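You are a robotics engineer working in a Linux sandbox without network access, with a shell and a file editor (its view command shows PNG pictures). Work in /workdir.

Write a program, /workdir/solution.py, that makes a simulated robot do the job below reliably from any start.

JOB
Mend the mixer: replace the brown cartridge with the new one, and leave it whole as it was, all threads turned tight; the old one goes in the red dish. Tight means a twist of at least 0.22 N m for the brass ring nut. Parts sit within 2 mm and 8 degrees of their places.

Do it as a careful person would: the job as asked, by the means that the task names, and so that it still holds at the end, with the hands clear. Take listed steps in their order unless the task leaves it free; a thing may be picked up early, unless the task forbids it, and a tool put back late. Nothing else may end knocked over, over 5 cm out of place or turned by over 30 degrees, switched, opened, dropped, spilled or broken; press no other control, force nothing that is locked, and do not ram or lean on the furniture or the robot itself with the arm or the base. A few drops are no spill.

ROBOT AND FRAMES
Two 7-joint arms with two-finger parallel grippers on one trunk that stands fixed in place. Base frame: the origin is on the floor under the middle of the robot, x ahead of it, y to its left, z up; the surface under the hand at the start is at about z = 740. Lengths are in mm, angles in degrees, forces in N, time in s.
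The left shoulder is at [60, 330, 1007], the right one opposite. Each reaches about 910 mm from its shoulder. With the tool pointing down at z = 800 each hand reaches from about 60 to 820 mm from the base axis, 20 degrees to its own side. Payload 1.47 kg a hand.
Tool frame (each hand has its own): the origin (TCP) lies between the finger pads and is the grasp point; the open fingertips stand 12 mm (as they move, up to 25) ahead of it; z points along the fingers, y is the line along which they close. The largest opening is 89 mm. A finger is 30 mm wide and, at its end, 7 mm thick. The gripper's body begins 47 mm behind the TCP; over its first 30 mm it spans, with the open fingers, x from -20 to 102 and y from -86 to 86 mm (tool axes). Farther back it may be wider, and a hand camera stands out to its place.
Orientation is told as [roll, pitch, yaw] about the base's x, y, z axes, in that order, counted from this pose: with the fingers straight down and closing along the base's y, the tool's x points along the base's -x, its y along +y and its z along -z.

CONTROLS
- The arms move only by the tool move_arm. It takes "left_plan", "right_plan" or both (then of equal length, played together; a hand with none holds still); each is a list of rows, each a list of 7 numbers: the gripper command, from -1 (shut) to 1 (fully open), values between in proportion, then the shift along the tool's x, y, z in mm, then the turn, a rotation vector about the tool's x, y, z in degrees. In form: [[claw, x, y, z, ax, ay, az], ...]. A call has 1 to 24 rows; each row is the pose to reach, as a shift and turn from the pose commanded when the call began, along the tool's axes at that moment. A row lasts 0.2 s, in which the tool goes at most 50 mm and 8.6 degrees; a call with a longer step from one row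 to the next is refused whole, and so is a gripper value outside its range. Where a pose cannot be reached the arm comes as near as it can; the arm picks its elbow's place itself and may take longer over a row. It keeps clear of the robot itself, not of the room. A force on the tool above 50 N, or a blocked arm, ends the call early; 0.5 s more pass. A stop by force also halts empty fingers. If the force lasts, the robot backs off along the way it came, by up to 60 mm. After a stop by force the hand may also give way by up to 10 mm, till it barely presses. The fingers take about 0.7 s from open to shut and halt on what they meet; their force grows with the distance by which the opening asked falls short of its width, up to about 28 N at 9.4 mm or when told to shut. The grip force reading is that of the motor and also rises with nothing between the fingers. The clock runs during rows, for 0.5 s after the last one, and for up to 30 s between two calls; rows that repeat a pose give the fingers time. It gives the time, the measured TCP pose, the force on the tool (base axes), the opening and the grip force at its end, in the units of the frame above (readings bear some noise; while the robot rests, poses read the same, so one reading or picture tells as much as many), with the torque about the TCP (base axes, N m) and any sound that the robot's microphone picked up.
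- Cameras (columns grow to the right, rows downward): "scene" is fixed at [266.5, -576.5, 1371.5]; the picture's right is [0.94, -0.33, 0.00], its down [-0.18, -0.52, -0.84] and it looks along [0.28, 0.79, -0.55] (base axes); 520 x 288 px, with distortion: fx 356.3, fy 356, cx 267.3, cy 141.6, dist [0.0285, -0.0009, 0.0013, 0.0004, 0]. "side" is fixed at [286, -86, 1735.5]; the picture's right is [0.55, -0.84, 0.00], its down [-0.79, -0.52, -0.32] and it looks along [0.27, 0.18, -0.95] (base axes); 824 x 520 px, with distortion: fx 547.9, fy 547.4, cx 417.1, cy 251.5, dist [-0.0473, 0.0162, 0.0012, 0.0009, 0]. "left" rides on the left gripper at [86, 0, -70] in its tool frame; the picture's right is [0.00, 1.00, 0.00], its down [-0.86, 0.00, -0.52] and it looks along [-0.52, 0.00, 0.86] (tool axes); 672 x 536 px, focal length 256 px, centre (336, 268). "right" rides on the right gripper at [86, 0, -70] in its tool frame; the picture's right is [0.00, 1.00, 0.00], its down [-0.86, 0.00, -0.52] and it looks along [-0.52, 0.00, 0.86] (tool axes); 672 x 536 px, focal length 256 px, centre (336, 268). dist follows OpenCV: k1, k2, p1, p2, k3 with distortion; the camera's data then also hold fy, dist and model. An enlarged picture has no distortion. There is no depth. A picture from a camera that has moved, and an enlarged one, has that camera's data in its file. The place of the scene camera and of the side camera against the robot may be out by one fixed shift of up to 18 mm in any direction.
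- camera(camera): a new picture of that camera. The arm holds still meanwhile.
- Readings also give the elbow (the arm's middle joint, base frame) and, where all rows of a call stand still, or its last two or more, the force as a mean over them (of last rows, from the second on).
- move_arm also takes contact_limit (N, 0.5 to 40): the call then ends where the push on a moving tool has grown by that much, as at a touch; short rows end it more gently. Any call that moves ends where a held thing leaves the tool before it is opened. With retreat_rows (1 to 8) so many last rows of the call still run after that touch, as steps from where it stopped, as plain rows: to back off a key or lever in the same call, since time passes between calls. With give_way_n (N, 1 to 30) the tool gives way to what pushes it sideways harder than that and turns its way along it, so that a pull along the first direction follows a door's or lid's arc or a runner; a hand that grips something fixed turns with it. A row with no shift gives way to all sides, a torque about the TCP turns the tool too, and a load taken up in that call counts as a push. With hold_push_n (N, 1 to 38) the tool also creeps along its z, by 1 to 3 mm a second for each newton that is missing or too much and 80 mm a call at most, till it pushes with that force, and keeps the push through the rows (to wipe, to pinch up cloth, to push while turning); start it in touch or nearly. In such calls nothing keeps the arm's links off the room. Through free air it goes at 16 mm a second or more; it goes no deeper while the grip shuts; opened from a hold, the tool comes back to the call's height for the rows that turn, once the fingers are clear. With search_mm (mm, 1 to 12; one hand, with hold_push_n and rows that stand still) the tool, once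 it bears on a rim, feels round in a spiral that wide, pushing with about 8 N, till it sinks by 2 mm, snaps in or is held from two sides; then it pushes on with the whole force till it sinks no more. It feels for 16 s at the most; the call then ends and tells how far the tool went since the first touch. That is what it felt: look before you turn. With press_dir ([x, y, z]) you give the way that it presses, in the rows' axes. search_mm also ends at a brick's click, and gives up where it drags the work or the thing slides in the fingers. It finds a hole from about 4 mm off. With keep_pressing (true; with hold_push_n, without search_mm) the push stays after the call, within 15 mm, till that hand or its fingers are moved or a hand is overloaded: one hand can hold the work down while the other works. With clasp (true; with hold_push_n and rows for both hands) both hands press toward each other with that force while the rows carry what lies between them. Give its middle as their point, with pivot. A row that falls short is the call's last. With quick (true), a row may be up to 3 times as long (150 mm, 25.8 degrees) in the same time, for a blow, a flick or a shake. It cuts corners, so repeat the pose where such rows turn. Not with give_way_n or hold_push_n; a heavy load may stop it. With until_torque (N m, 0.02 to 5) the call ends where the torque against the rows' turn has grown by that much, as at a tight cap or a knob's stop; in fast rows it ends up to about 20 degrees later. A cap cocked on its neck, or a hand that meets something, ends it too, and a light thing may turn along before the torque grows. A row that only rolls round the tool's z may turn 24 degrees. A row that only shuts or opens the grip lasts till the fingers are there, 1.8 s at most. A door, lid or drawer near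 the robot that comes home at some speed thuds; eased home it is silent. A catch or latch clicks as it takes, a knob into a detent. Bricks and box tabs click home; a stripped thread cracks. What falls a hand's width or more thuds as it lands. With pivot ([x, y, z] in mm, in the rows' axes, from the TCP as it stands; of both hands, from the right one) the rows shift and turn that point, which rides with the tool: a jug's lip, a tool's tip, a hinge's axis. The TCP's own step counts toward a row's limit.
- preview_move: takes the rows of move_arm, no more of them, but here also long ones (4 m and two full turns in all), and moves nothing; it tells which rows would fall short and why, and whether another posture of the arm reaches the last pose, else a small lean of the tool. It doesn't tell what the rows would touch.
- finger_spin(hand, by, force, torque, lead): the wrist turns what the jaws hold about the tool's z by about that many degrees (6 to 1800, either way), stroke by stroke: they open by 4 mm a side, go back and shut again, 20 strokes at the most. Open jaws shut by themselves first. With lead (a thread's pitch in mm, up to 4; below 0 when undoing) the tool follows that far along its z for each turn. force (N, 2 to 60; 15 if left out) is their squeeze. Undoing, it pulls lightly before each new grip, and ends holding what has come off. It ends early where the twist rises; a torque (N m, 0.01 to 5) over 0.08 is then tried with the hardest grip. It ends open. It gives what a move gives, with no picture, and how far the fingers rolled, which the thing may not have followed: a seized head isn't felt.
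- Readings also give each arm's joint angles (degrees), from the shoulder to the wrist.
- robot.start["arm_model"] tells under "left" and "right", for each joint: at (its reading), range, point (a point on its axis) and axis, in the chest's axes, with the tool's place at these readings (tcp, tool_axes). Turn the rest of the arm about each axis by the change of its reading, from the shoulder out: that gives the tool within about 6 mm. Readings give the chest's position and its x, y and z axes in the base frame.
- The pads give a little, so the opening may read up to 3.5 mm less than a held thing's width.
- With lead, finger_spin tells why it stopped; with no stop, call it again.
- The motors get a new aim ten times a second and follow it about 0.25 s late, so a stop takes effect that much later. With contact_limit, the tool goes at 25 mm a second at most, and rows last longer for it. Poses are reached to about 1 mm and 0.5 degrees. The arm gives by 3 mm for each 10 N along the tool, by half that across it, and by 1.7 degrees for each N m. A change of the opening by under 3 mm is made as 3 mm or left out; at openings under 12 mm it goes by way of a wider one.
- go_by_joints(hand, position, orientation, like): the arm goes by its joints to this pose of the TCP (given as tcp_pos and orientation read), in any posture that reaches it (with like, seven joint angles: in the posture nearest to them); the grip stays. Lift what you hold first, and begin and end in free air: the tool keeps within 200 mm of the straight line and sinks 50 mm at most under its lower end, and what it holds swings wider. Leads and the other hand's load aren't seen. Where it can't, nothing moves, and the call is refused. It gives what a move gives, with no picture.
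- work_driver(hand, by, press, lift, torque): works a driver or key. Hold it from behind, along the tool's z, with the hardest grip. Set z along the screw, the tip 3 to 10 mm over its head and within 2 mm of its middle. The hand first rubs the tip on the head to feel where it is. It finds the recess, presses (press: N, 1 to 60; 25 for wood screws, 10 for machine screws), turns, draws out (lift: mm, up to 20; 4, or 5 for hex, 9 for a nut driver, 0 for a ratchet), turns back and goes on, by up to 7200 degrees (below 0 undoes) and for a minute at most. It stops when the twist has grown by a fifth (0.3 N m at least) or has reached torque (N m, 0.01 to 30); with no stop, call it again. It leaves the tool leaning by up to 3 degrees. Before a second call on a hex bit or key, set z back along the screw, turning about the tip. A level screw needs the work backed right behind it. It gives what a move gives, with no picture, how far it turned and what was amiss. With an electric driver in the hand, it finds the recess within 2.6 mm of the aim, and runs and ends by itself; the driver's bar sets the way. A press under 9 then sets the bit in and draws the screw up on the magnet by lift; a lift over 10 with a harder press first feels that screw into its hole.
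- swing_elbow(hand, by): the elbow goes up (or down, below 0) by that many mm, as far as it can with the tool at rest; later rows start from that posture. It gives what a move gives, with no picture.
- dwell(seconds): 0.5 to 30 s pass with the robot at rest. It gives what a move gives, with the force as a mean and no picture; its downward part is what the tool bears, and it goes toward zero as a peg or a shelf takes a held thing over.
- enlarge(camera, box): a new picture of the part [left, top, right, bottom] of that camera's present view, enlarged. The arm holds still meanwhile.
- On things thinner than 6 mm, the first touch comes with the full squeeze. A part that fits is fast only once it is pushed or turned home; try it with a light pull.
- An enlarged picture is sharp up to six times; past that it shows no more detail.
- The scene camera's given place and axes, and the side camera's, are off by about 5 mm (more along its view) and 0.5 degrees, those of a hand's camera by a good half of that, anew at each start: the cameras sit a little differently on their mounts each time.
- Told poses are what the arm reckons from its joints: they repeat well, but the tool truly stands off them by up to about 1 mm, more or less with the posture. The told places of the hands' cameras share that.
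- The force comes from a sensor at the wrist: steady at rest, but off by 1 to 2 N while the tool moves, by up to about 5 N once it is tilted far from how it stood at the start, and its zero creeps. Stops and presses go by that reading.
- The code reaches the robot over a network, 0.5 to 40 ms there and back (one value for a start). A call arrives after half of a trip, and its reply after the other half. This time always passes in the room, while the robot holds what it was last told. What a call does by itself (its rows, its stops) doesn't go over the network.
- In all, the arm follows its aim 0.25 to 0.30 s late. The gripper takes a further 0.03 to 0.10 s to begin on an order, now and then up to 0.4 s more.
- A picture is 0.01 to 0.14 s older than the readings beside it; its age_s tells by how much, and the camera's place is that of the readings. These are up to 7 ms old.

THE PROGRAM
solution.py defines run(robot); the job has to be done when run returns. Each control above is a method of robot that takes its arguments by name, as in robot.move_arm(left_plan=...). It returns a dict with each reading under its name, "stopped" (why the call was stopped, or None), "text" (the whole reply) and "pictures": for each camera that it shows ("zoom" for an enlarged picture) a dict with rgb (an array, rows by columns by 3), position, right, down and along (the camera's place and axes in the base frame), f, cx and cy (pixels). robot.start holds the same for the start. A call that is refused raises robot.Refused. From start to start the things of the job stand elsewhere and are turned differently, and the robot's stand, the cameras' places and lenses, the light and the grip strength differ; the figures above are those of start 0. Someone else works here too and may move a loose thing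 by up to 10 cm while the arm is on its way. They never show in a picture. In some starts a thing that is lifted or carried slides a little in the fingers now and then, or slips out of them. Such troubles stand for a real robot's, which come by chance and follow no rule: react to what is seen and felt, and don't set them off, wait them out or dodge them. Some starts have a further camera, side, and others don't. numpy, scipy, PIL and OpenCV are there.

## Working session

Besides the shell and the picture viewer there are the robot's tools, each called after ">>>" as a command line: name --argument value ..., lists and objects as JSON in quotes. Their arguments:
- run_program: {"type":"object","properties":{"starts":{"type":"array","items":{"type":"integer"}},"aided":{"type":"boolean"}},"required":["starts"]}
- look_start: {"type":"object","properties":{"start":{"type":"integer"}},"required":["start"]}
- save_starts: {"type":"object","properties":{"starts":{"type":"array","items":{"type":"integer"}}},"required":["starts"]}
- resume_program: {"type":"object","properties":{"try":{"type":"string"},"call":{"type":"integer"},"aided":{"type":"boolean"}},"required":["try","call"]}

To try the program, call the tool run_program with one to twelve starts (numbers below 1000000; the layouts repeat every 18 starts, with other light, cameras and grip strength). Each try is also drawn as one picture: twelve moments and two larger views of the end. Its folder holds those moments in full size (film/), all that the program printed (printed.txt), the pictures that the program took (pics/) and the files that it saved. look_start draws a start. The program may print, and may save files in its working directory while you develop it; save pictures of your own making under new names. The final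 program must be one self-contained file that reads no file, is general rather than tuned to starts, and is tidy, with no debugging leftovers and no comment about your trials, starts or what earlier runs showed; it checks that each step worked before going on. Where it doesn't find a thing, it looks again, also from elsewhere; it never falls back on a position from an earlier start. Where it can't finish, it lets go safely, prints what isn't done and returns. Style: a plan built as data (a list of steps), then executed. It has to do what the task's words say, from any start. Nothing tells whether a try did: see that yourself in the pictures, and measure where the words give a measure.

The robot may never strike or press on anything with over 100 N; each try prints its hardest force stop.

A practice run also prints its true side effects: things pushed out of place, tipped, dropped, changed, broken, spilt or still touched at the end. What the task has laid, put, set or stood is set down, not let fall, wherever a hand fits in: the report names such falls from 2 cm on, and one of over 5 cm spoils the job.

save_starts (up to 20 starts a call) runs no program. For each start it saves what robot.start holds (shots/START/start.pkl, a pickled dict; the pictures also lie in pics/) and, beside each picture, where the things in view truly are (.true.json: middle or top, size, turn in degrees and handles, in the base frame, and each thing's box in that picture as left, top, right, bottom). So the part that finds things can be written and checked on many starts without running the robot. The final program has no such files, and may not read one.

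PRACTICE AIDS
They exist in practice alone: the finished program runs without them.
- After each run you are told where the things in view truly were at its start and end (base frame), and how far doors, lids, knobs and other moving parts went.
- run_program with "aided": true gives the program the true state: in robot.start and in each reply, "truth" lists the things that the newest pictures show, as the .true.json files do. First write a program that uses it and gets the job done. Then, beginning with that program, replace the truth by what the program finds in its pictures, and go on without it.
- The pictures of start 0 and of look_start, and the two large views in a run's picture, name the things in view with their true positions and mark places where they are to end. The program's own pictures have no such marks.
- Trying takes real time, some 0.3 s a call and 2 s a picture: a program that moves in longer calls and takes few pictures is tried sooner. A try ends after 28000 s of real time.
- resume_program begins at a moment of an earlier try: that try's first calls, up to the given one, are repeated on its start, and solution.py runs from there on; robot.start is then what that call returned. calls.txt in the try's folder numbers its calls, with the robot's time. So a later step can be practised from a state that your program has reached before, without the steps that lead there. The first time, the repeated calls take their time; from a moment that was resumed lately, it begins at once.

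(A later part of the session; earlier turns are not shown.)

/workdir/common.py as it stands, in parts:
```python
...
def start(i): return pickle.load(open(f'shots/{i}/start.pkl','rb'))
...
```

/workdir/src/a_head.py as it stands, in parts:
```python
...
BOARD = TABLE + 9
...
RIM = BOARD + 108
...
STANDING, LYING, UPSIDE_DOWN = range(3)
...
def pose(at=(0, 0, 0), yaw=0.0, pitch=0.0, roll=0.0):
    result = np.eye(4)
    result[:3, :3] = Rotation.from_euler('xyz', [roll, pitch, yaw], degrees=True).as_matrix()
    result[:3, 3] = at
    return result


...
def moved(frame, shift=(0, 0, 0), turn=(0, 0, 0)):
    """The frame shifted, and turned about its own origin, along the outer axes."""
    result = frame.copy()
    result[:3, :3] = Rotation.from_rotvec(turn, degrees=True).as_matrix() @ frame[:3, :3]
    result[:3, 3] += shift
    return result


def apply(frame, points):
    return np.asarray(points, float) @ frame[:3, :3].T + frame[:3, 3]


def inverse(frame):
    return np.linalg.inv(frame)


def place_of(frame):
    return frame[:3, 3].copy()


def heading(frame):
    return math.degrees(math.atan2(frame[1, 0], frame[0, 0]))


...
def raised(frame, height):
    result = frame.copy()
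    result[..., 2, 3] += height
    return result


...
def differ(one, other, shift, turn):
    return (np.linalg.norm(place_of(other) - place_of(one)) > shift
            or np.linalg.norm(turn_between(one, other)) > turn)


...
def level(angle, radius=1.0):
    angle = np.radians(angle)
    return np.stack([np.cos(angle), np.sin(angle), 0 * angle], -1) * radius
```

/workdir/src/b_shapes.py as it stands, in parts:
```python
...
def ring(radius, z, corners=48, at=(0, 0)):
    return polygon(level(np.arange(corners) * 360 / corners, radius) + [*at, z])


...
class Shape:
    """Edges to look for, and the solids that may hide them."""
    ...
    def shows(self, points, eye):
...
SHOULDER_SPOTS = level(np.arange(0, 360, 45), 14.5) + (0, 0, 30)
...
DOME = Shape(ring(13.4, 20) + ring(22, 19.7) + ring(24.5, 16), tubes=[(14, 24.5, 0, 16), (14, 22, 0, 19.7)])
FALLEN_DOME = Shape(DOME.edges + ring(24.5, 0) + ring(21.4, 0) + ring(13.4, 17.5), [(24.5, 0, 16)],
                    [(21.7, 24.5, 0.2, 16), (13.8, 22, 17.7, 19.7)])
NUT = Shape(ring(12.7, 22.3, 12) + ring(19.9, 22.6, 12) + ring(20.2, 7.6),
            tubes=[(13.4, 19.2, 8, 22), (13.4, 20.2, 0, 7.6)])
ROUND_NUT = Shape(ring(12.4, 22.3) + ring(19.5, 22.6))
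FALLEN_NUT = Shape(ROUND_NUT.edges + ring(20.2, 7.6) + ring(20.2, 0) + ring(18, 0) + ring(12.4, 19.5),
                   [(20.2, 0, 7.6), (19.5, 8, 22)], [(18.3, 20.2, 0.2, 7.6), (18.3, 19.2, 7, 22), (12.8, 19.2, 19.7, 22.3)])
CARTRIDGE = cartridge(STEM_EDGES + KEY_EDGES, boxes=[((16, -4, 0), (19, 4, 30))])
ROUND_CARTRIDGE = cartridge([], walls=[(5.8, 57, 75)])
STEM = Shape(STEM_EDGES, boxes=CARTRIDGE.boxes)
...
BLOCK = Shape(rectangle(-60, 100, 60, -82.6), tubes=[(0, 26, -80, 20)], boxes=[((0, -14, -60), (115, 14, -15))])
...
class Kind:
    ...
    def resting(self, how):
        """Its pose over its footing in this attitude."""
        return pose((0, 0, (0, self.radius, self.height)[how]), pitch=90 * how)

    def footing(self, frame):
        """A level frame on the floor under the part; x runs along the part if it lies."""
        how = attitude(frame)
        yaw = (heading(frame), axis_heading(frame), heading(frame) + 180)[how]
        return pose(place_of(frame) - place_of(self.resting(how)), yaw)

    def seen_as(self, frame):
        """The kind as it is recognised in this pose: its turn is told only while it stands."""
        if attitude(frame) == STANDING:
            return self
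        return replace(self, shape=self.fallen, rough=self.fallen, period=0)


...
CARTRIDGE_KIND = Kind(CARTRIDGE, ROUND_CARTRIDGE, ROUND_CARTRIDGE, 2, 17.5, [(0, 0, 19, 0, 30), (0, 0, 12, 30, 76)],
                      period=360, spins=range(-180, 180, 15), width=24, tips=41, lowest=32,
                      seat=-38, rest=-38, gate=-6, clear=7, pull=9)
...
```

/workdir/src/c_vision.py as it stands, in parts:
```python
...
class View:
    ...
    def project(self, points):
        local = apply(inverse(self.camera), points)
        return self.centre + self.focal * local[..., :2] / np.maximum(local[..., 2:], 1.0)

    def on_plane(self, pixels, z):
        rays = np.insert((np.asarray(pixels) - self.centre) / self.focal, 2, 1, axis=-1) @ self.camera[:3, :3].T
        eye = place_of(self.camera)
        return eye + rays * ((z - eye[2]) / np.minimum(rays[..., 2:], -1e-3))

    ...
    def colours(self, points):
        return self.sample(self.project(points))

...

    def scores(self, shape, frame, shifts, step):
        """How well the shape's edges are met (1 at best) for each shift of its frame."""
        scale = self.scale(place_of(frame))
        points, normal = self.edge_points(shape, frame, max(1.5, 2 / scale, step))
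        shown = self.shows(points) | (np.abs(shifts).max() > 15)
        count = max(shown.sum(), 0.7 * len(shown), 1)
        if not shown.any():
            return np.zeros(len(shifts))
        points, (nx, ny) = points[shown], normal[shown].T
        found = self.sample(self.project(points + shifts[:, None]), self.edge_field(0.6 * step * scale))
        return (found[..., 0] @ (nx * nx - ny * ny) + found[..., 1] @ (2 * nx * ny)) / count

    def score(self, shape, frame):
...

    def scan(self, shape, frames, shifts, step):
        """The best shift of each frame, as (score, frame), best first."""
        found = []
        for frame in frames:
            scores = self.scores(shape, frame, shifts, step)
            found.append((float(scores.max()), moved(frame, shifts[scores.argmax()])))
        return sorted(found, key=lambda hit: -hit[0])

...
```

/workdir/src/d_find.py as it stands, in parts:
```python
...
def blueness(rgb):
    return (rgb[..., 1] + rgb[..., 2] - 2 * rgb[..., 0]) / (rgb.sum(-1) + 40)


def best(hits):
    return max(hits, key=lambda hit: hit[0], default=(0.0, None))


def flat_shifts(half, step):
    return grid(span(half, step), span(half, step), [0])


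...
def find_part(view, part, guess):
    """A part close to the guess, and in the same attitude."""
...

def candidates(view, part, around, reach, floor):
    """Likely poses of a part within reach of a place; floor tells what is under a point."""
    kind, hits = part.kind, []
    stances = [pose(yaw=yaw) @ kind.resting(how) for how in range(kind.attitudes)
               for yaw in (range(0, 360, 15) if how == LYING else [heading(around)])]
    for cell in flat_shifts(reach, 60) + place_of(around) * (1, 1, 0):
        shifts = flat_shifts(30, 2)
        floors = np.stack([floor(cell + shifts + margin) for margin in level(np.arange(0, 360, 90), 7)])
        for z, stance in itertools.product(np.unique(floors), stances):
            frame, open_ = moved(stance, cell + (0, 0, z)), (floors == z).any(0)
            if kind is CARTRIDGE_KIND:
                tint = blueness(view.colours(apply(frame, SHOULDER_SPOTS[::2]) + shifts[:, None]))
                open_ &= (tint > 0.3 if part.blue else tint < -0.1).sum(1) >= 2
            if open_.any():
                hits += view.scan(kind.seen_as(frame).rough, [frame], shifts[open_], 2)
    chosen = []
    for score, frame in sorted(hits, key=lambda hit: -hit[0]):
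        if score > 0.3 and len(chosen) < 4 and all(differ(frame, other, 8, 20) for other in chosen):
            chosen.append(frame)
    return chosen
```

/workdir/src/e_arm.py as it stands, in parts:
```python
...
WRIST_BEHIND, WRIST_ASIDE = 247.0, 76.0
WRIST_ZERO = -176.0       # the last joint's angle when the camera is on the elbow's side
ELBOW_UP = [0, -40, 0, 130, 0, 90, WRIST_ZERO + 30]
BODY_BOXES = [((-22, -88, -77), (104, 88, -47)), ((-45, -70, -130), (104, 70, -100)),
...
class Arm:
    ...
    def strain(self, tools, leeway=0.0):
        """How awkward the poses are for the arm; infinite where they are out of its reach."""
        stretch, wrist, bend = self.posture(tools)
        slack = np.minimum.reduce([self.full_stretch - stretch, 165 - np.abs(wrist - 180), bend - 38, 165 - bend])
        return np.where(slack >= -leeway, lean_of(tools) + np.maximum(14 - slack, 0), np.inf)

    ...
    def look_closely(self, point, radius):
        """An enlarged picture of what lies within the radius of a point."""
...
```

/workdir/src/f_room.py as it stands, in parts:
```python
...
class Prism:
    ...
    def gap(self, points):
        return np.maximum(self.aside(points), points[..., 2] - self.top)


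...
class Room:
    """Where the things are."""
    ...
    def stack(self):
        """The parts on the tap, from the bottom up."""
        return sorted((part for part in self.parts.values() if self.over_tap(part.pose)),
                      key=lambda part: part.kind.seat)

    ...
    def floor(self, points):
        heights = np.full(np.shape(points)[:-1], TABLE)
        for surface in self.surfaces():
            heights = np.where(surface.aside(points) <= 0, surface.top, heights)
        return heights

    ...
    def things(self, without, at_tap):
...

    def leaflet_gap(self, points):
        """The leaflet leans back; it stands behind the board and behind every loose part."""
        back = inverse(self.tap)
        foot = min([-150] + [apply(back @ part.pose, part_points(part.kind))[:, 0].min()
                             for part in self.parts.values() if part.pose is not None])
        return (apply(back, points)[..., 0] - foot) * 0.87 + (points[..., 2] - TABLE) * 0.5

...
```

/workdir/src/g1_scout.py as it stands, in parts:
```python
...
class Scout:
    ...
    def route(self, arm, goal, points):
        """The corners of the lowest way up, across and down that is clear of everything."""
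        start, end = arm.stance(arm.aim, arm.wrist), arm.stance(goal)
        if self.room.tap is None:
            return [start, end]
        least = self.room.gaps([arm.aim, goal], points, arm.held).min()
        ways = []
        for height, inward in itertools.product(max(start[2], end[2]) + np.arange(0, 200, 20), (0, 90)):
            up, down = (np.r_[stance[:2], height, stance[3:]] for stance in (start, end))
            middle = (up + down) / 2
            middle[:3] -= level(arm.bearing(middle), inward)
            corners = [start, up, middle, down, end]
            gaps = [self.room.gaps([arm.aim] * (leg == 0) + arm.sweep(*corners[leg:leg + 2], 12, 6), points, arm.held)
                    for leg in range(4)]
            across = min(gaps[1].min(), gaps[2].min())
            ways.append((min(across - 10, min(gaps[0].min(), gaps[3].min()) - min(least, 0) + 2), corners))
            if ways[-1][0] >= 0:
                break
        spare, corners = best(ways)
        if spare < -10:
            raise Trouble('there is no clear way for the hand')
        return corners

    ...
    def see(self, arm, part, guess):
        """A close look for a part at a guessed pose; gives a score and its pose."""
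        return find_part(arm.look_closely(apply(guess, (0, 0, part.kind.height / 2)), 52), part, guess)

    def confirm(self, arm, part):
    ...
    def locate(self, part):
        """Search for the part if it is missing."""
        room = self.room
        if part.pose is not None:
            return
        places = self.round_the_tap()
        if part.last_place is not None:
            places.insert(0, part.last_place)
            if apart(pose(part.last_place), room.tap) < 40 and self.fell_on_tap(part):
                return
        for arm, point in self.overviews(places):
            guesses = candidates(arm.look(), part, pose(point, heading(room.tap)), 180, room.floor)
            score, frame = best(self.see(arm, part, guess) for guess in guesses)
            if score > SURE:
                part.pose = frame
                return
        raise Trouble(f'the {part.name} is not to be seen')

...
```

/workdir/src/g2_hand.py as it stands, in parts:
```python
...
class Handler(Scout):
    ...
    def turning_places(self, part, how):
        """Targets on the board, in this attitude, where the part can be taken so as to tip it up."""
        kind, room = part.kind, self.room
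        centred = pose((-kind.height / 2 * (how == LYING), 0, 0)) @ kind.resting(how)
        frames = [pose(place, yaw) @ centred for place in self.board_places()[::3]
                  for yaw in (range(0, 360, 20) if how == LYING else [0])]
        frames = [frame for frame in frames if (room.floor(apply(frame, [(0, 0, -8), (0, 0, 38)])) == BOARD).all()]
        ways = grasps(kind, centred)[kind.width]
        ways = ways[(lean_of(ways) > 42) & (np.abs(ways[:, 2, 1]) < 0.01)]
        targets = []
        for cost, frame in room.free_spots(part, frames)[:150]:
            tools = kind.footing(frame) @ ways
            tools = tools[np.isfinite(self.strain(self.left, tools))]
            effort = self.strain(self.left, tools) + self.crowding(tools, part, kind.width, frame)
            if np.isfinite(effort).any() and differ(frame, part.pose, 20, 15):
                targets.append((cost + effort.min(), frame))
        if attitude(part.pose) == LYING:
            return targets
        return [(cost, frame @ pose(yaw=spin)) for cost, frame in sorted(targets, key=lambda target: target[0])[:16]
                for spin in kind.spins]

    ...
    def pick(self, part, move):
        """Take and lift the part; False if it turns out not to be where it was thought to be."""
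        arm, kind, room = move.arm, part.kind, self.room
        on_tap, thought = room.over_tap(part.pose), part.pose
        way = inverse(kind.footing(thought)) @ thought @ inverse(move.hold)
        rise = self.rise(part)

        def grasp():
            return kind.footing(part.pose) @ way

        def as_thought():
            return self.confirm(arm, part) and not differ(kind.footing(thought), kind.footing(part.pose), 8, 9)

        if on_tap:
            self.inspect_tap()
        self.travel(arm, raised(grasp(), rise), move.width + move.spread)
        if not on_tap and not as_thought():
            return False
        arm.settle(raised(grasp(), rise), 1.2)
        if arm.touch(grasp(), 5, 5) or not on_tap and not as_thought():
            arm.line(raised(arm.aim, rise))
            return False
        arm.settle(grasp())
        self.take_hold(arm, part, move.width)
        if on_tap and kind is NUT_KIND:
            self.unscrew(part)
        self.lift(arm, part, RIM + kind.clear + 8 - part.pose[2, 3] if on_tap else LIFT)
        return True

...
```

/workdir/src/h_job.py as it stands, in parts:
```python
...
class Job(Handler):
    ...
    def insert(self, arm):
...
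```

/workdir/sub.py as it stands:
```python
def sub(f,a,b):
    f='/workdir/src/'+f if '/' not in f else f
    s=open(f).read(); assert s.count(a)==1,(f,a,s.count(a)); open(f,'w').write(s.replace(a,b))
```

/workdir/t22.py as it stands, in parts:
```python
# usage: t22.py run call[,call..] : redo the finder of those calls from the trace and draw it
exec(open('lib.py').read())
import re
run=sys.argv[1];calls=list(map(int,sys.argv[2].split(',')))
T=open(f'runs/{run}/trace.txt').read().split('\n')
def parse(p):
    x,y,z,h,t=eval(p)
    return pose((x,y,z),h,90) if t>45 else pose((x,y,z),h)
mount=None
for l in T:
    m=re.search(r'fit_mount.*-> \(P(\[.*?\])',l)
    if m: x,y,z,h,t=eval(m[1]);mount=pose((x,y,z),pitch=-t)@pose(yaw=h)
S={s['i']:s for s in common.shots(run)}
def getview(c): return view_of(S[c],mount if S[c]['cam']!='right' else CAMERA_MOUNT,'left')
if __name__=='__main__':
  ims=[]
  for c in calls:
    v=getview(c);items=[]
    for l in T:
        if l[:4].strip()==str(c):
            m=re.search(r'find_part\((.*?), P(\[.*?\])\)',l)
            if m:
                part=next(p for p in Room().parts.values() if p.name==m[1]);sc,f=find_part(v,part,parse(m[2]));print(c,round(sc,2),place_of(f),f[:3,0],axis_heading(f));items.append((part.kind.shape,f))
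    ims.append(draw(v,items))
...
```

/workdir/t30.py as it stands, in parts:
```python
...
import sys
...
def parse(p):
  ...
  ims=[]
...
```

View /workdir/v/a.png

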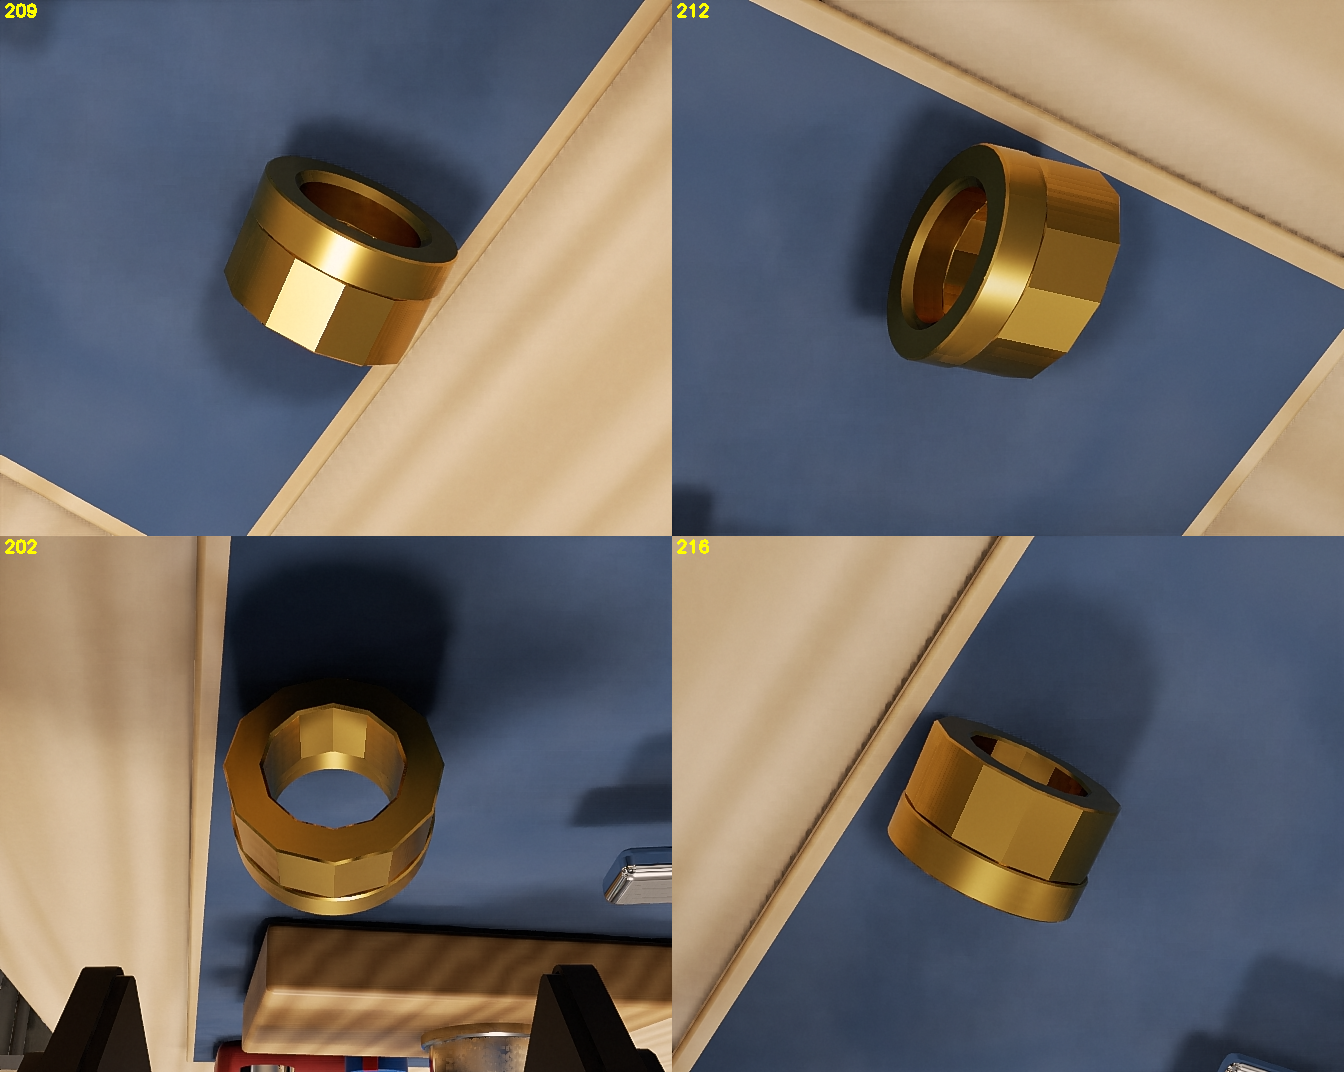

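```bash
cd /workdir; cat > /tmp/e2.py <<'EOF'
import sys,re; sys.path.insert(0,'/workdir')
from sub import sub
s=open('/workdir/src/b_shapes.py').read()
a=s.index('FALLEN_DOME =');b=s.index('\nNUT = Shape')
s=s[:a]+'''FALLEN_DOME = Shape(DOME.edges + ring(24.5, 0) + ring(21.4, 0) + ring(13.4, 17.5), [(24.5, 0, 16)],
                    [(21.7, 24.5, 0.2, 16), (19.5, 24.5, 5, 16), (18, 23, 14, 18), (13.8, 22, 17.7, 19.7)])'''+s[b:]
a=s.index('FALLEN_NUT =');b=s.index('\nCARTRIDGE = cartridge')
s=s[:a]+'''FALLEN_NUT = Shape(ROUND_NUT.edges + ring(20, 7.8) + ring(20.1, 0) + ring(14.5, 0) + ring(12.4, 1.2),
                   [(20.1, 0, 7.6), (19.5, 8, 22)], [(14.8, 20.1, 0.2, 7.8), (13, 19.3, 1.4, 22.3)])'''+s[b:]
open('/workdir/src/b_shapes.py','w').write(s)

sub('d_find.py','''def candidates(view, part, around, reach, floor):
    """Likely poses of a part within reach of a place; floor tells what is under a point."""''','''def candidates(view, part, around, reach, room):
    """Likely poses of a part within reach of a place, where no other thing is."""''')
sub('d_find.py','np.stack([floor(cell','np.stack([room.floor(cell')
sub('d_find.py','''        if score > 0.3 and len(chosen) < 4 and all(differ(frame, other, 8, 20) for other in chosen):
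            chosen.append(frame)
''','''        if score < 0.3 or len(chosen) == 4:
            break
        if room.vacant(apply(frame, (0, 0, kind.height / 2)), part) and all(differ(frame, o, 8, 20) for o in chosen):
            chosen.append(frame)
''')
sub('f_room.py','''    def leaflet_gap(''','''    def vacant(self, point, without):
        return all(thing.gap(point) > 5 for thing in self.things(without, False))

    def leaflet_gap(''')
sub('g1_scout.py','180, room.floor)','180, room)')
sub('g1_scout.py','''        """A close look for a part at a guessed pose; gives a score and its pose."""
        return find_part(arm.look_closely(apply(guess, (0, 0, part.kind.height / 2)), 52), part, guess)
''','''        """A close look for a part at a guessed pose, or for a ring the other way round; gives a score and a pose."""
        view = arm.look_closely(apply(guess, (0, 0, part.kind.height / 2)), 52)
        hits = [find_part(view, part, guess)]
        if hits[0][0] < 0.75 and part.kind.attitudes > UPSIDE_DOWN:
            hits.append(find_part(view, part, guess @ part.kind.resting(UPSIDE_DOWN)))
        return best(hits)
''')
sub('g2_hand.py','''        way = inverse(kind.footing(thought)) @ thought @ inverse(move.hold)
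''','')
sub('g2_hand.py','return kind.footing(part.pose) @ way','return part.pose @ inverse(move.hold)')
sub('g2_hand.py','not differ(kind.footing(thought), kind.footing(part.pose), 8, 9)','not differ(thought, part.pose, 8, 9)')

sub('e_arm.py','''        slack = np.minimum.reduce([self.full_stretch - stretch, 165 - np.abs(wrist - 180), bend - 38, 165 - bend])
''','''        other = place_of(self.rest)[:2] * (1, -1)
        berth = [np.linalg.norm(tools[..., :2, 3] - back * tools[..., :2, 2] - other, axis=-1) - BERTH
                 for back in (0, WRIST_BEHIND)]
        slack = np.minimum.reduce([self.full_stretch - stretch, 165 - np.abs(wrist - 180), bend - 38, 165 - bend, *berth])
''')
sub('e_arm.py','''ELBOW_UP =''','''BERTH = 200.0             # how far a hand keeps from where the other one rests,
CRUISE = 980.0            # and the height at which it passes under it
ELBOW_UP =''')
sub('g1_scout.py','''        for height, inward in itertools.product(max(start[2], end[2]) + np.arange(0, 200, 20), (0, 90)):''','''        lowest = np.median([start[2], end[2], CRUISE]) if max(start[2], end[2]) > CRUISE else max(start[2], end[2])
        for height, inward in itertools.product(lowest + np.arange(0, 200, 20), (0, 90)):''')
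EOF
python /tmp/e2.py; ./build.sh dev; python t30.py 017_start25 123,127,130,133,137,142,145,147,163,202,206,209,212,216,221; grep -n "TOUR\|candidates\|find_part" runs/017_start0/trace.txt | tail -40 | cut -c1-170
```

```text
1792 solution.py
123 0.8 [501.18 429.37 773.66] 39.70190552007716
127 0.61 [500.29 431.26 773.62] 39.59241462448513
130 0.53 [502.92 425.86 773.59] 39.50009217615431
133 0.67 [500.45 431.03 773.62] 39.6466448046976
137 0.72 [502.11 430.47 773.54] 39.60404843077936
142 0.56 [501.63 428.87 773.55] 39.63781716205476
145 0.74 [500.46 430.05 773.65] 39.64079128813986
147 0.82 [500.09 429.73 773.64] 39.3751033392219
163 0.87 [503.91 445.41 769.29] 68.17438304595254
202 0.81 [430.44 358.7  768.64] 100.27738173476428
206 0.78 [429.71 358.84 768.81] 100.21837575198684
209 0.86 [429.08 357.28 768.81] 100.09778737008486
212 0.87 [429.79 358.63 768.83] 100.56724817880398
216 0.74 [431.13 358.63 768.82] 100.1120742370077
221 0.69 [430.29 356.9  768.76] 99.86458788836416
29:  21   46.5     candidates(new cartridge, P[597.1, -69.9, 769.0, 179.9, 0.0], 180) -> list2
30:  22   46.5     find_part(new cartridge, P[555.1, -13.9, 749.0, 179.9, 0.0]) -> (0.80, P[554.6, -14.2, 748.9, -109.5, 0.2])
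31:  23   46.5     find_part(new cartridge, P[601.1, 86.1, 792.5, 105.0, 90.0]) -> (0.00, P[601.0, 76.6, 792.5, 95.4, 90.0])
66:  39   73.9     find_part(lever, P[606.5, 264.5, 749.0, 180.0, 0.0]) -> (0.79, P[606.1, 264.4, 749.1, -179.7, 0.0])
102:  55  101.5     find_part(dome, P[481.5, 339.5, 749.0, 180.0, 0.0]) -> (0.84, P[480.7, 339.0, 749.0, -180.0, 0.0])
162: 111  196.7     find_part(ring nut, P[631.5, -35.5, 749.0, -160.0, 0.0]) -> (0.94, P[633.8, -35.1, 748.9, -159.0, 0.0])
171: 114  207.7     find_part(dome, P[480.7, 339.0, 749.0, -180.0, 0.0]) -> (0.92, P[481.0, 339.1, 749.2, -180.0, 0.0])
175: 117  210.4     find_part(dome, P[481.0, 339.1, 749.2, -180.0, 0.0]) -> (0.87, P[481.0, 339.1, 749.2, -180.0, 0.0])
190: 129  229.2     find_part(dome, P[473.8, 333.1, 773.5, 40.0, 90.0]) -> (0.70, P[473.7, 332.8, 772.8, 40.0, 90.1])
193: 132  238.5   TOUR dome lying P[473.7, 332.8, 772.8, 40.0, 90.1]
194: 133  238.5   find_part(dome, P[473.7, 332.8, 772.8, 40.0, 90.1]) -> (0.61, P[473.9, 332.4, 772.8, 39.8, 90.0])
196: 135  242.1   TOUR dome lying P[473.7, 332.8, 772.8, 40.0, 90.1]
197: 136  242.1   find_part(dome, P[473.7, 332.8, 772.8, 40.0, 90.1]) -> (0.62, P[474.5, 331.8, 772.8, 39.7, 90.0])
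199: 138  246.2   TOUR dome lying P[473.7, 332.8, 772.8, 40.0, 90.1]
200: 139  246.2   find_part(dome, P[473.7, 332.8, 772.8, 40.0, 90.1]) -> (0.57, P[473.9, 332.2, 772.7, 40.0, 90.0])
202: 142  255.8   TOUR dome lying P[473.7, 332.8, 772.8, 40.0, 90.1]
203: 143  255.8   find_part(dome, P[473.7, 332.8, 772.8, 40.0, 90.1]) -> (0.48, P[471.7, 334.5, 772.8, 40.1, 89.9])
206: 147  266.6   TOUR dome lying P[473.7, 332.8, 772.8, 40.0, 90.1]
207: 148  266.6   find_part(dome, P[473.7, 332.8, 772.8, 40.0, 90.1]) -> (0.56, P[473.0, 332.4, 772.7, 40.0, 90.1])
214: 151  276.6     find_part(dome, P[473.7, 332.8, 772.8, 40.0, 90.0]) -> (0.65, P[473.3, 332.6, 772.7, 39.9, 90.0])
218: 155  281.6     find_part(dome, P[473.3, 332.6, 772.7, 39.9, 90.0]) -> (0.76, P[472.8, 332.0, 772.5, 39.9, 90.0])
235: 166  298.4     find_part(dome, P[481.5, 339.5, 769.0, 80.0, 180.0]) -> (0.84, P[481.4, 339.4, 769.2, 80.0, 180.0])
238: 168  303.9   TOUR dome inverted P[481.4, 339.4, 769.2, 80.0, 180.0]
239: 169  303.9   find_part(dome, P[481.4, 339.4, 769.2, 80.0, 180.0]) -> (0.86, P[481.9, 339.9, 769.2, 80.0, 180.0])
241: 171  307.7   TOUR dome inverted P[481.4, 339.4, 769.2, 80.0, 180.0]
242: 172  307.7   find_part(dome, P[481.4, 339.4, 769.2, 80.0, 180.0]) -> (0.88, P[481.3, 340.5, 769.2, 80.0, 180.0])
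244: 174  311.7   TOUR dome inverted P[481.4, 339.4, 769.2, 80.0, 180.0]
245: 175  311.7   find_part(dome, P[481.4, 339.4, 769.2, 80.0, 180.0]) -> (0.84, P[481.5, 339.4, 769.2, 80.0, 180.0])
247: 178  321.0   TOUR dome inverted P[481.4, 339.4, 769.2, 80.0, 180.0]
248: 179  321.0   find_part(dome, P[481.4, 339.4, 769.2, 80.0, 180.0]) -> (0.83, P[481.4, 339.2, 769.2, 80.0, 180.0])
251: 183  331.7   TOUR dome inverted P[481.4, 339.4, 769.2, 80.0, 180.0]
252: 184  331.7   find_part(dome, P[481.4, 339.4, 769.2, 80.0, 180.0]) -> (0.81, P[480.8, 339.8, 769.2, 80.0, 180.0])
255: 187  339.1     candidates(dome, P[577.6, 149.9, 769.0, 179.9, 0.0], 180) -> list4 cpu 21.7
256: 188  339.1     find_part(dome, P[481.6, 339.9, 769.0, -0.1, 180.0]) -> (0.80, P[482.0, 339.2, 769.0, -0.1, 180.0])
257: 189  339.1     find_part(dome, P[529.6, 167.9, 773.5, -90.0, 90.0]) -> (0.37, P[535.3, 169.0, 773.5, -90.1, 90.0])
258: 190  339.1     find_part(dome, P[591.6, 167.9, 773.5, -90.0, 90.0]) -> (0.31, P[596.5, 169.4, 773.5, -89.8, 90.0])
259: 191  339.1     find_part(dome, P[771.6, 69.9, 764.5, 75.0, 90.0]) -> (0.55, P[774.7, 69.7, 764.5, 81.9, 90.1])
```

```bash
cd /workdir; cat > t32.py <<'EOF'
# candidates on tour pictures
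import sys,time
sys.argv=['',sys.argv[1],'0']
exec(open('t30.py').read().rsplit("if __name__",1)[0])
R=Room()
for l in T:
    m=re.search(r'find_flat\(BLOCK.*-> \(.*?, P(\[.*?\])',l)
    if m: R.tap=parse(m[1])
R.board=R.tap@pose((22,0,BOARD-RIM))
R.parts['old'].pose=raised(R.tap,-38)
for l in T:
    m=re.search(r'(\d+) .*TOUR (.*) (lying|inverted) P(\[.*?\])',l)
    if not m: continue
    c=int(m[1]);part=next(p for p in R.parts.values() if p.name==m[2]);g=parse(m[4]);v=getview(c);t0=time.time()
    C=candidates(v,part,pose(v.on_plane(v.project(apply(v.tool,(0,0,190))),769)),180,R)
    print(c,m[2],m[3],'%.0fs'%(time.time()-t0),[(round(float(np.linalg.norm(apply(f,(0,0,10))-apply(g,(0,0,10))))),round(float(np.degrees(np.arccos(np.clip(f[:3,2]@g[:3,2],-1,1))))),round(float(v.scores(part.kind.seen_as(f).rough,f,np.zeros((1,3)),2)[0]),2)) for f in C],flush=True)
EOF
python t32.py 017_start25 > /tmp/o1 & python t32.py 017_start0 > /tmp/o2; wait; cat /tmp/o1 /tmp/o2;  python t30.py 017_start0 187,191,143,188
```

```text
126 dome lying 27s [(106, 90, 0.71), (104, 90, 0.68), (66, 115, 0.64), (65, 66, 0.59)]
129 dome lying 23s [(86, 115, 0.75), (84, 66, 0.71), (106, 90, 0.69), (66, 66, 0.75)]
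132 dome lying 22s [(107, 90, 0.72), (179, 50, 0.58), (85, 66, 0.63), (88, 115, 0.58)]
136 dome lying 19s [(220, 156, 0.0), (103, 90, 0.7), (225, 140, 0.6), (220, 40, 0.43)]
141 dome lying 27s [(215, 140, 0.38), (235, 40, 0.51), (104, 90, 0.6), (60, 130, 0.47)]
162 dome inverted 21s [(1, 0, 0.77), (107, 0, 0.67), (2, 180, 0.71), (107, 180, 0.69)]
165 dome inverted 25s [(96, 90, 0.69), (1, 0, 0.74), (3, 180, 0.7), (76, 90, 0.65)]
168 dome inverted 31s [(2, 0, 0.78), (1, 180, 0.76), (107, 180, 0.72), (106, 0, 0.63)]
172 dome inverted 21s [(1, 0, 0.77), (217, 90, 0.0), (1, 180, 0.7), (106, 180, 0.69)]
177 dome inverted 22s [(2, 0, 0.77), (2, 180, 0.7), (225, 90, 0.41), (105, 180, 0.61)]
205 ring nut lying 21s [(160, 85, 0.5), (161, 100, 0.46), (97, 175, 0.37), (139, 100, 0.49)]
208 ring nut lying 19s [(99, 90, 0.75), (94, 175, 0.53), (112, 170, 0.54), (104, 25, 0.54)]
211 ring nut lying 19s [(1, 5, 0.61), (108, 170, 0.56), (145, 10, 0.36), (2, 175, 0.58)]
215 ring nut lying 21s [(102, 90, 0.7), (137, 80, 0.56), (149, 80, 0.56), (131, 95, 0.5)]
220 ring nut lying 23s [(105, 90, 0.83), (104, 90, 0.71), (185, 160, 0.48), (216, 145, 0.51)]
132 dome lying 30s [(104, 130, 0.62), (213, 40, 0.52), (166, 25, 0.31), (103, 50, 0.52)]
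135 dome lying 23s [(101, 50, 0.72), (110, 130, 0.74), (111, 50, 0.64), (148, 90, 0.54)]
138 dome lying 21s [(213, 140, 0.66), (203, 140, 0.72), (221, 40, 0.76), (219, 40, 0.74)]
142 dome lying 21s [(102, 40, 0.4), (118, 40, 0.44), (205, 140, 0.58), (213, 40, 0.63)]
147 dome lying 26s [(205, 95, 0.3), (205, 85, 0.55), (147, 90, 0.55), (265, 95, 0.53)]
168 dome inverted 23s [(2, 0, 0.69), (211, 90, 0.56), (2, 180, 0.67), (212, 90, 0.56)]
171 dome inverted 22s [(2, 0, 0.81), (102, 90, 0.75), (2, 180, 0.71), (105, 90, 0.68)]
174 dome inverted 27s [(1, 0, 0.84), (3, 180, 0.78), (216, 90, 0.74), (209, 90, 0.73)]
178 dome inverted 20s [(2, 0, 0.78), (4, 180, 0.62), (97, 90, 0.46), (123, 90, 0.44)]
183 dome inverted 23s [(0, 0, 0.74), (3, 180, 0.65), (208, 90, 0.3), (189, 90, 0.56)]
191 0.48 [765.86  71.41 764.46] 81.31978040743356
143 0.61 [473.32 332.19 772.77] 40.08898141103415
188 0.81 [482.02 338.89 769.02] 52.81547482435459
```

View /workdir/v/a.png

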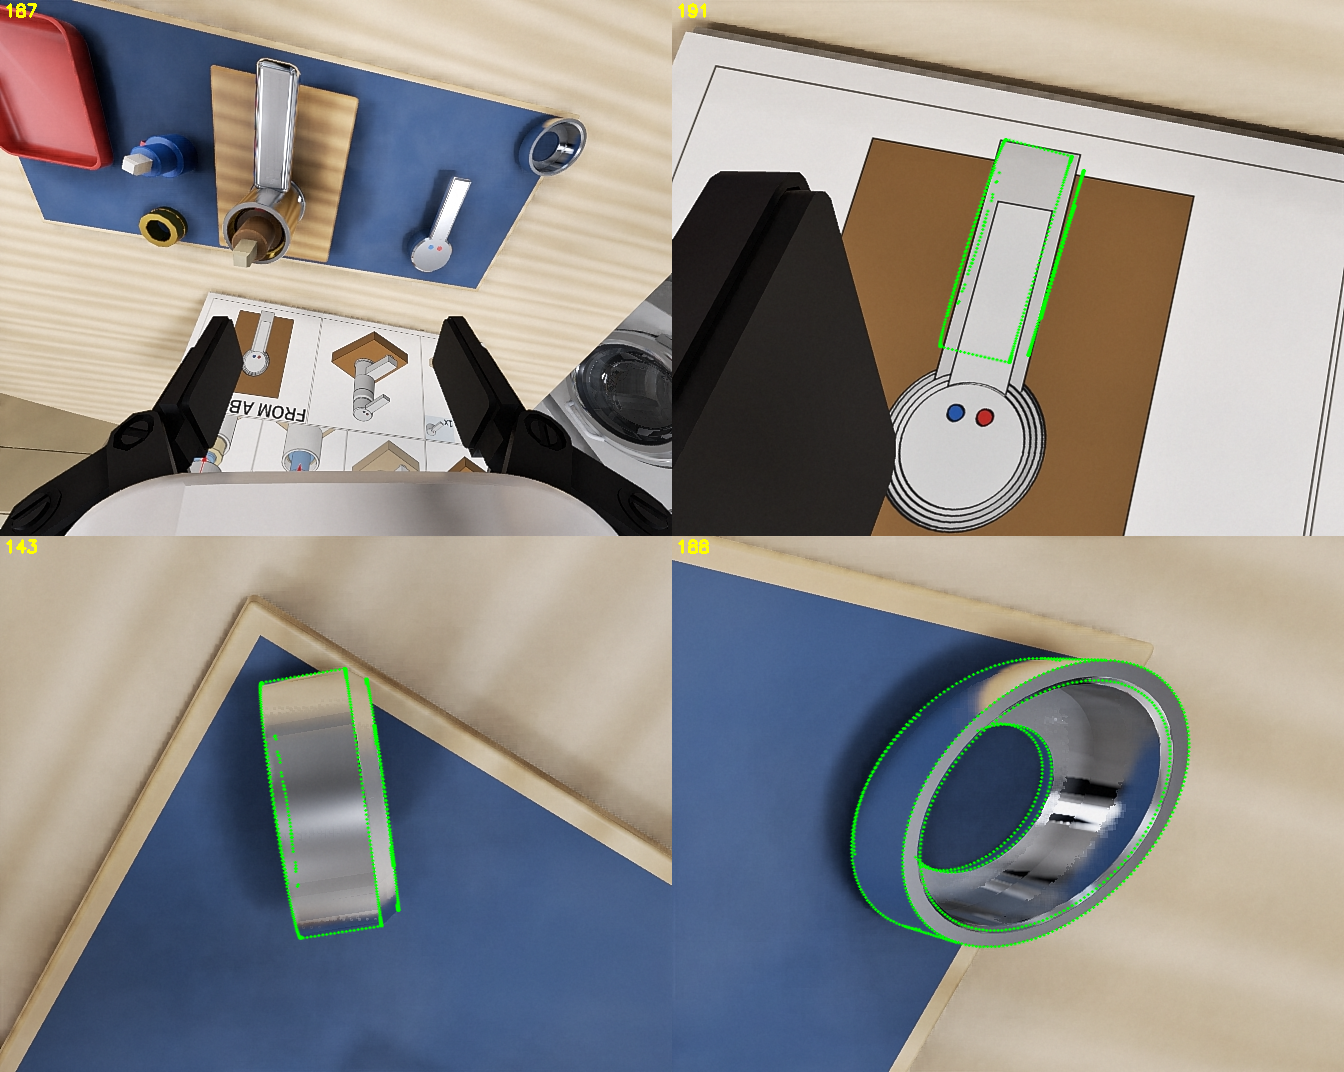

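```bash
cd /workdir; cat > /tmp/e3.py <<'EOF'
import sys,re; sys.path.insert(0,'/workdir')
from sub import sub
sub('c_vision.py','''    def scores(self, shape, frame, shifts, step):
        """How well the shape's edges are met (1 at best) for each shift of its frame."""''','''    def scores(self, shape, frame, shifts, step, wary=False):
        """How well the shape's edges are met (1 at best) for each shift; wary gives no credit for mere stripes."""''')
sub('c_vision.py','''        return (found[..., 0] @ (nx * nx - ny * ny) + found[..., 1] @ (2 * nx * ny)) / count
''','''        wanted = np.c_[nx * nx - ny * ny, 2 * nx * ny]
        return np.tensordot(found, wanted - wary * wanted.mean(0)) / count
''')
sub('c_vision.py','''    def scan(self, shape, frames, shifts, step):''','''    def scan(self, shape, frames, shifts, step, wary=False):''')
sub('c_vision.py','''self.scores(shape, frame, shifts, step)
            found''','''self.scores(shape, frame, shifts, step, wary)
            found''')
s=open('/workdir/src/d_find.py').read()
a=s.index('def candidates(')
s=s[:a]+'''def candidates(view, part, how, around, room):
    """Likely poses of a part in this attitude, within a hand's length of a place and where no other thing is."""
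    kind, hits = part.kind, []
    yaws = range(0, 360, 15) if how == LYING else [heading(room.tap)]
    stances = [pose(yaw=yaw) @ kind.centred(how) for yaw in yaws]
    shape, shifts = kind.seen_as(stances[0]).rough, flat_shifts(30, 2)
    for cell in flat_shifts(180, 60) + around * (1, 1, 0):
        floors = np.stack([room.floor(cell + shifts + margin) for margin in level(np.arange(0, 360, 90), 7)])
        for z in np.unique(floors):
            middles = cell + shifts + (0, 0, z + apply(stances[0], (0, 0, kind.height / 2))[2])
            vacant = (floors == z).any(0) & room.vacant(middles, part) & view.shows(middles)
            for stance in stances:
                frame, open_ = moved(stance, cell + (0, 0, z)), vacant
                if kind is CARTRIDGE_KIND:
                    tint = blueness(view.colours(apply(frame, SHOULDER_SPOTS[::2]) + shifts[:, None]))
                    open_ = vacant & ((tint > 0.3 if part.blue else tint < -0.1).sum(1) >= 2)
                if open_.any():
                    hits += view.scan(shape, [frame], shifts[open_], 2, wary=True)
    chosen = []
    for score, frame in sorted(hits, key=lambda hit: -hit[0]):
        if score > 0.27 and len(chosen) < 4 and all(differ(frame, other, 8, 20) for other in chosen):
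            chosen.append(frame)
    return chosen


'''
open('/workdir/src/d_find.py','w').write(s)
sub('b_shapes.py','''    def footing(self''','''    def centred(self, how):
        """Its pose in this attitude with its middle over the origin."""
        return pose((-self.height / 2 * (how == LYING), 0, 0)) @ self.resting(how)

    def footing(self''')
sub('g2_hand.py','''        centred = pose((-kind.height / 2 * (how == LYING), 0, 0)) @ kind.resting(how)
''','''        centred = kind.centred(how)
''')
sub('f_room.py','''    def vacant(self, point, without):
        return all(thing.gap(point) > 5 for thing in self.things(without, False))
''','''    def vacant(self, points, without):
        return np.all([thing.gap(points) > 5 for thing in self.things(without, False)], axis=0)
''')
sub('/workdir/t32.py',"C=candidates(v,part,pose(v.on_plane(v.project(apply(v.tool,(0,0,190))),769)),180,R)","C=candidates(v,part,int(m[3]=='lying'),apply(v.tool,(0,0,190)),R)")
sub('/workdir/t32.py',"np.zeros((1,3)),2)","np.zeros((1,3)),2,True)")
EOF
python /tmp/e3.py; python t32.py 017_start25 > /tmp/o1 & python t32.py 017_start0 > /tmp/o2; wait; cat /tmp/o1 /tmp/o2
```

```text
126 dome lying 24s [(99, 54, 0.32), (2, 5, 0.31), (95, 85, 0.3), (4, 171, 0.28)]
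129 dome lying 19s [(95, 140, 0.42), (97, 111, 0.38), (95, 40, 0.36), (95, 171, 0.34)]
132 dome lying 19s [(280, 130, 0.41), (101, 111, 0.33), (1, 5, 0.32), (104, 100, 0.31)]
136 dome lying 20s [(98, 160, 0.37), (110, 50, 0.39), (225, 130, 0.28), (99, 130, 0.34)]
141 dome lying 19s [(89, 171, 0.48), (86, 9, 0.42), (92, 160, 0.41), (106, 20, 0.38)]
162 dome inverted 1s [(2, 180, 0.7), (107, 180, 0.68), (108, 180, 0.48), (13, 180, 0.42)]
165 dome inverted 1s [(3, 180, 0.7), (108, 180, 0.67), (108, 180, 0.48), (14, 180, 0.35)]
168 dome inverted 1s [(2, 180, 0.74), (107, 180, 0.72), (104, 180, 0.45), (13, 180, 0.45)]
172 dome inverted 1s [(1, 180, 0.69), (106, 180, 0.68), (112, 180, 0.41), (209, 180, 0.2)]
177 dome inverted 1s [(2, 180, 0.7), (105, 180, 0.6), (111, 180, 0.52), (15, 180, 0.28)]
205 ring nut lying 15s [(106, 140, 0.56), (107, 110, 0.5), (105, 40, 0.47), (105, 70, 0.45)]
208 ring nut lying 13s [(107, 155, 0.56), (103, 10, 0.53), (2, 175, 0.51), (3, 5, 0.52)]
211 ring nut lying 17s [(2, 5, 0.62), (1, 175, 0.59), (104, 155, 0.54), (106, 125, 0.46)]
215 ring nut lying 17s [(3, 5, 0.47), (110, 95, 0.45), (106, 85, 0.44), (3, 175, 0.39)]
220 ring nut lying 15s [(145, 10, 0.35), (4, 10, 0.32), (142, 170, 0.33), (155, 95, 0.29)]
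132 dome lying 23s [(3, 10, 0.33), (138, 85, 0.31), (155, 40, 0.29), (151, 140, 0.3)]
135 dome lying 18s [(147, 70, 0.32), (4, 85, 0.28), (147, 40, 0.29), (4, 95, 0.28)]
138 dome lying 19s [(316, 95, 0.51), (319, 100, 0.39), (149, 55, 0.36), (316, 65, 0.35)]
142 dome lying 22s [(187, 5, 0.32), (154, 70, 0.31), (151, 40, 0.31), (150, 110, 0.3)]
147 dome lying 20s [(219, 155, 0.33), (220, 70, 0.3), (222, 170, 0.27), (145, 85, 0.29)]
168 dome inverted 1s [(2, 180, 0.67), (150, 180, 0.47), (210, 180, 0.29), (218, 180, 0.29)]
171 dome inverted 1s [(2, 180, 0.71), (148, 180, 0.54), (16, 180, 0.28)]
174 dome inverted 1s [(3, 180, 0.76), (149, 180, 0.58), (320, 180, 0.45), (228, 180, 0.3)]
178 dome inverted 1s [(4, 180, 0.63), (151, 180, 0.44), (184, 180, 0.32)]
183 dome inverted 1s [(3, 180, 0.65), (146, 180, 0.47)]
```

```bash
cd /workdir; python - <<'EOF'
from sub import sub
sub('/workdir/t32.py','''for l in T:
    m=re.search(r'(\\d+) .*TOUR''','''for l in T:
    m=re.search(r'find_part\\((.*?), P.*-> \\((.*?), P(\\[.*?\\])',l)
    if m and float(m[2])>.7: next(p for p in R.parts.values() if p.name==m[1]).pose=parse(m[3])
    m=re.search(r'find_dish.*-> \\((.*?), P(\\[.*?\\])',l)
    if m: R.dish=parse(m[2])
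    if 'inverted' in l: continue
    m=re.search(r'(\\d+) .*TOUR''')
EOF
python t32.py 017_start25 > /tmp/o1 & python t32.py 017_start0 > /tmp/o2; wait; cat /tmp/o1 /tmp/o2;  python t30.py 017_start0 132,135,138,142,147 x
```

```text
126 dome lying 22s [(2, 5, 0.31), (4, 171, 0.28), (193, 126, 0.27)]
129 dome lying 24s [(210, 140, 0.32), (231, 145, 0.26), (71, 140, 0.27)]
132 dome lying 20s [(280, 130, 0.41), (1, 5, 0.32), (278, 50, 0.3), (205, 130, 0.27)]
136 dome lying 21s [(225, 130, 0.28), (224, 70, 0.28), (221, 50, 0.24), (200, 126, 0.23)]
141 dome lying 25s [(205, 160, 0.33), (201, 171, 0.26), (3, 171, 0.3), (190, 50, 0.28)]
205 ring nut lying 18s [(157, 65, 0.38), (167, 65, 0.36), (148, 80, 0.37), (272, 95, 0.37)]
208 ring nut lying 17s [(2, 175, 0.51), (3, 5, 0.52), (130, 25, 0.3), (3, 115, 0.3)]
211 ring nut lying 18s [(2, 5, 0.62), (1, 175, 0.59), (236, 115, 0.43), (237, 50, 0.42)]
215 ring nut lying 18s [(3, 5, 0.47), (3, 175, 0.39), (157, 65, 0.39), (154, 115, 0.33)]
220 ring nut lying 18s [(145, 10, 0.35), (4, 10, 0.32), (142, 170, 0.33), (156, 85, 0.32)]
132 dome lying 21s [(3, 10, 0.33), (205, 55, 0.27), (211, 55, 0.27)]
135 dome lying 22s [(4, 85, 0.28), (4, 95, 0.28), (184, 160, 0.28)]
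138 dome lying 22s [(316, 95, 0.51), (319, 100, 0.39), (316, 65, 0.35), (321, 85, 0.34)]
142 dome lying 19s [(187, 5, 0.32), (188, 175, 0.3), (204, 55, 0.29), (219, 55, 0.28)]
147 dome lying 24s [(219, 155, 0.33), (220, 70, 0.3), (222, 170, 0.27), (218, 110, 0.24)]
```

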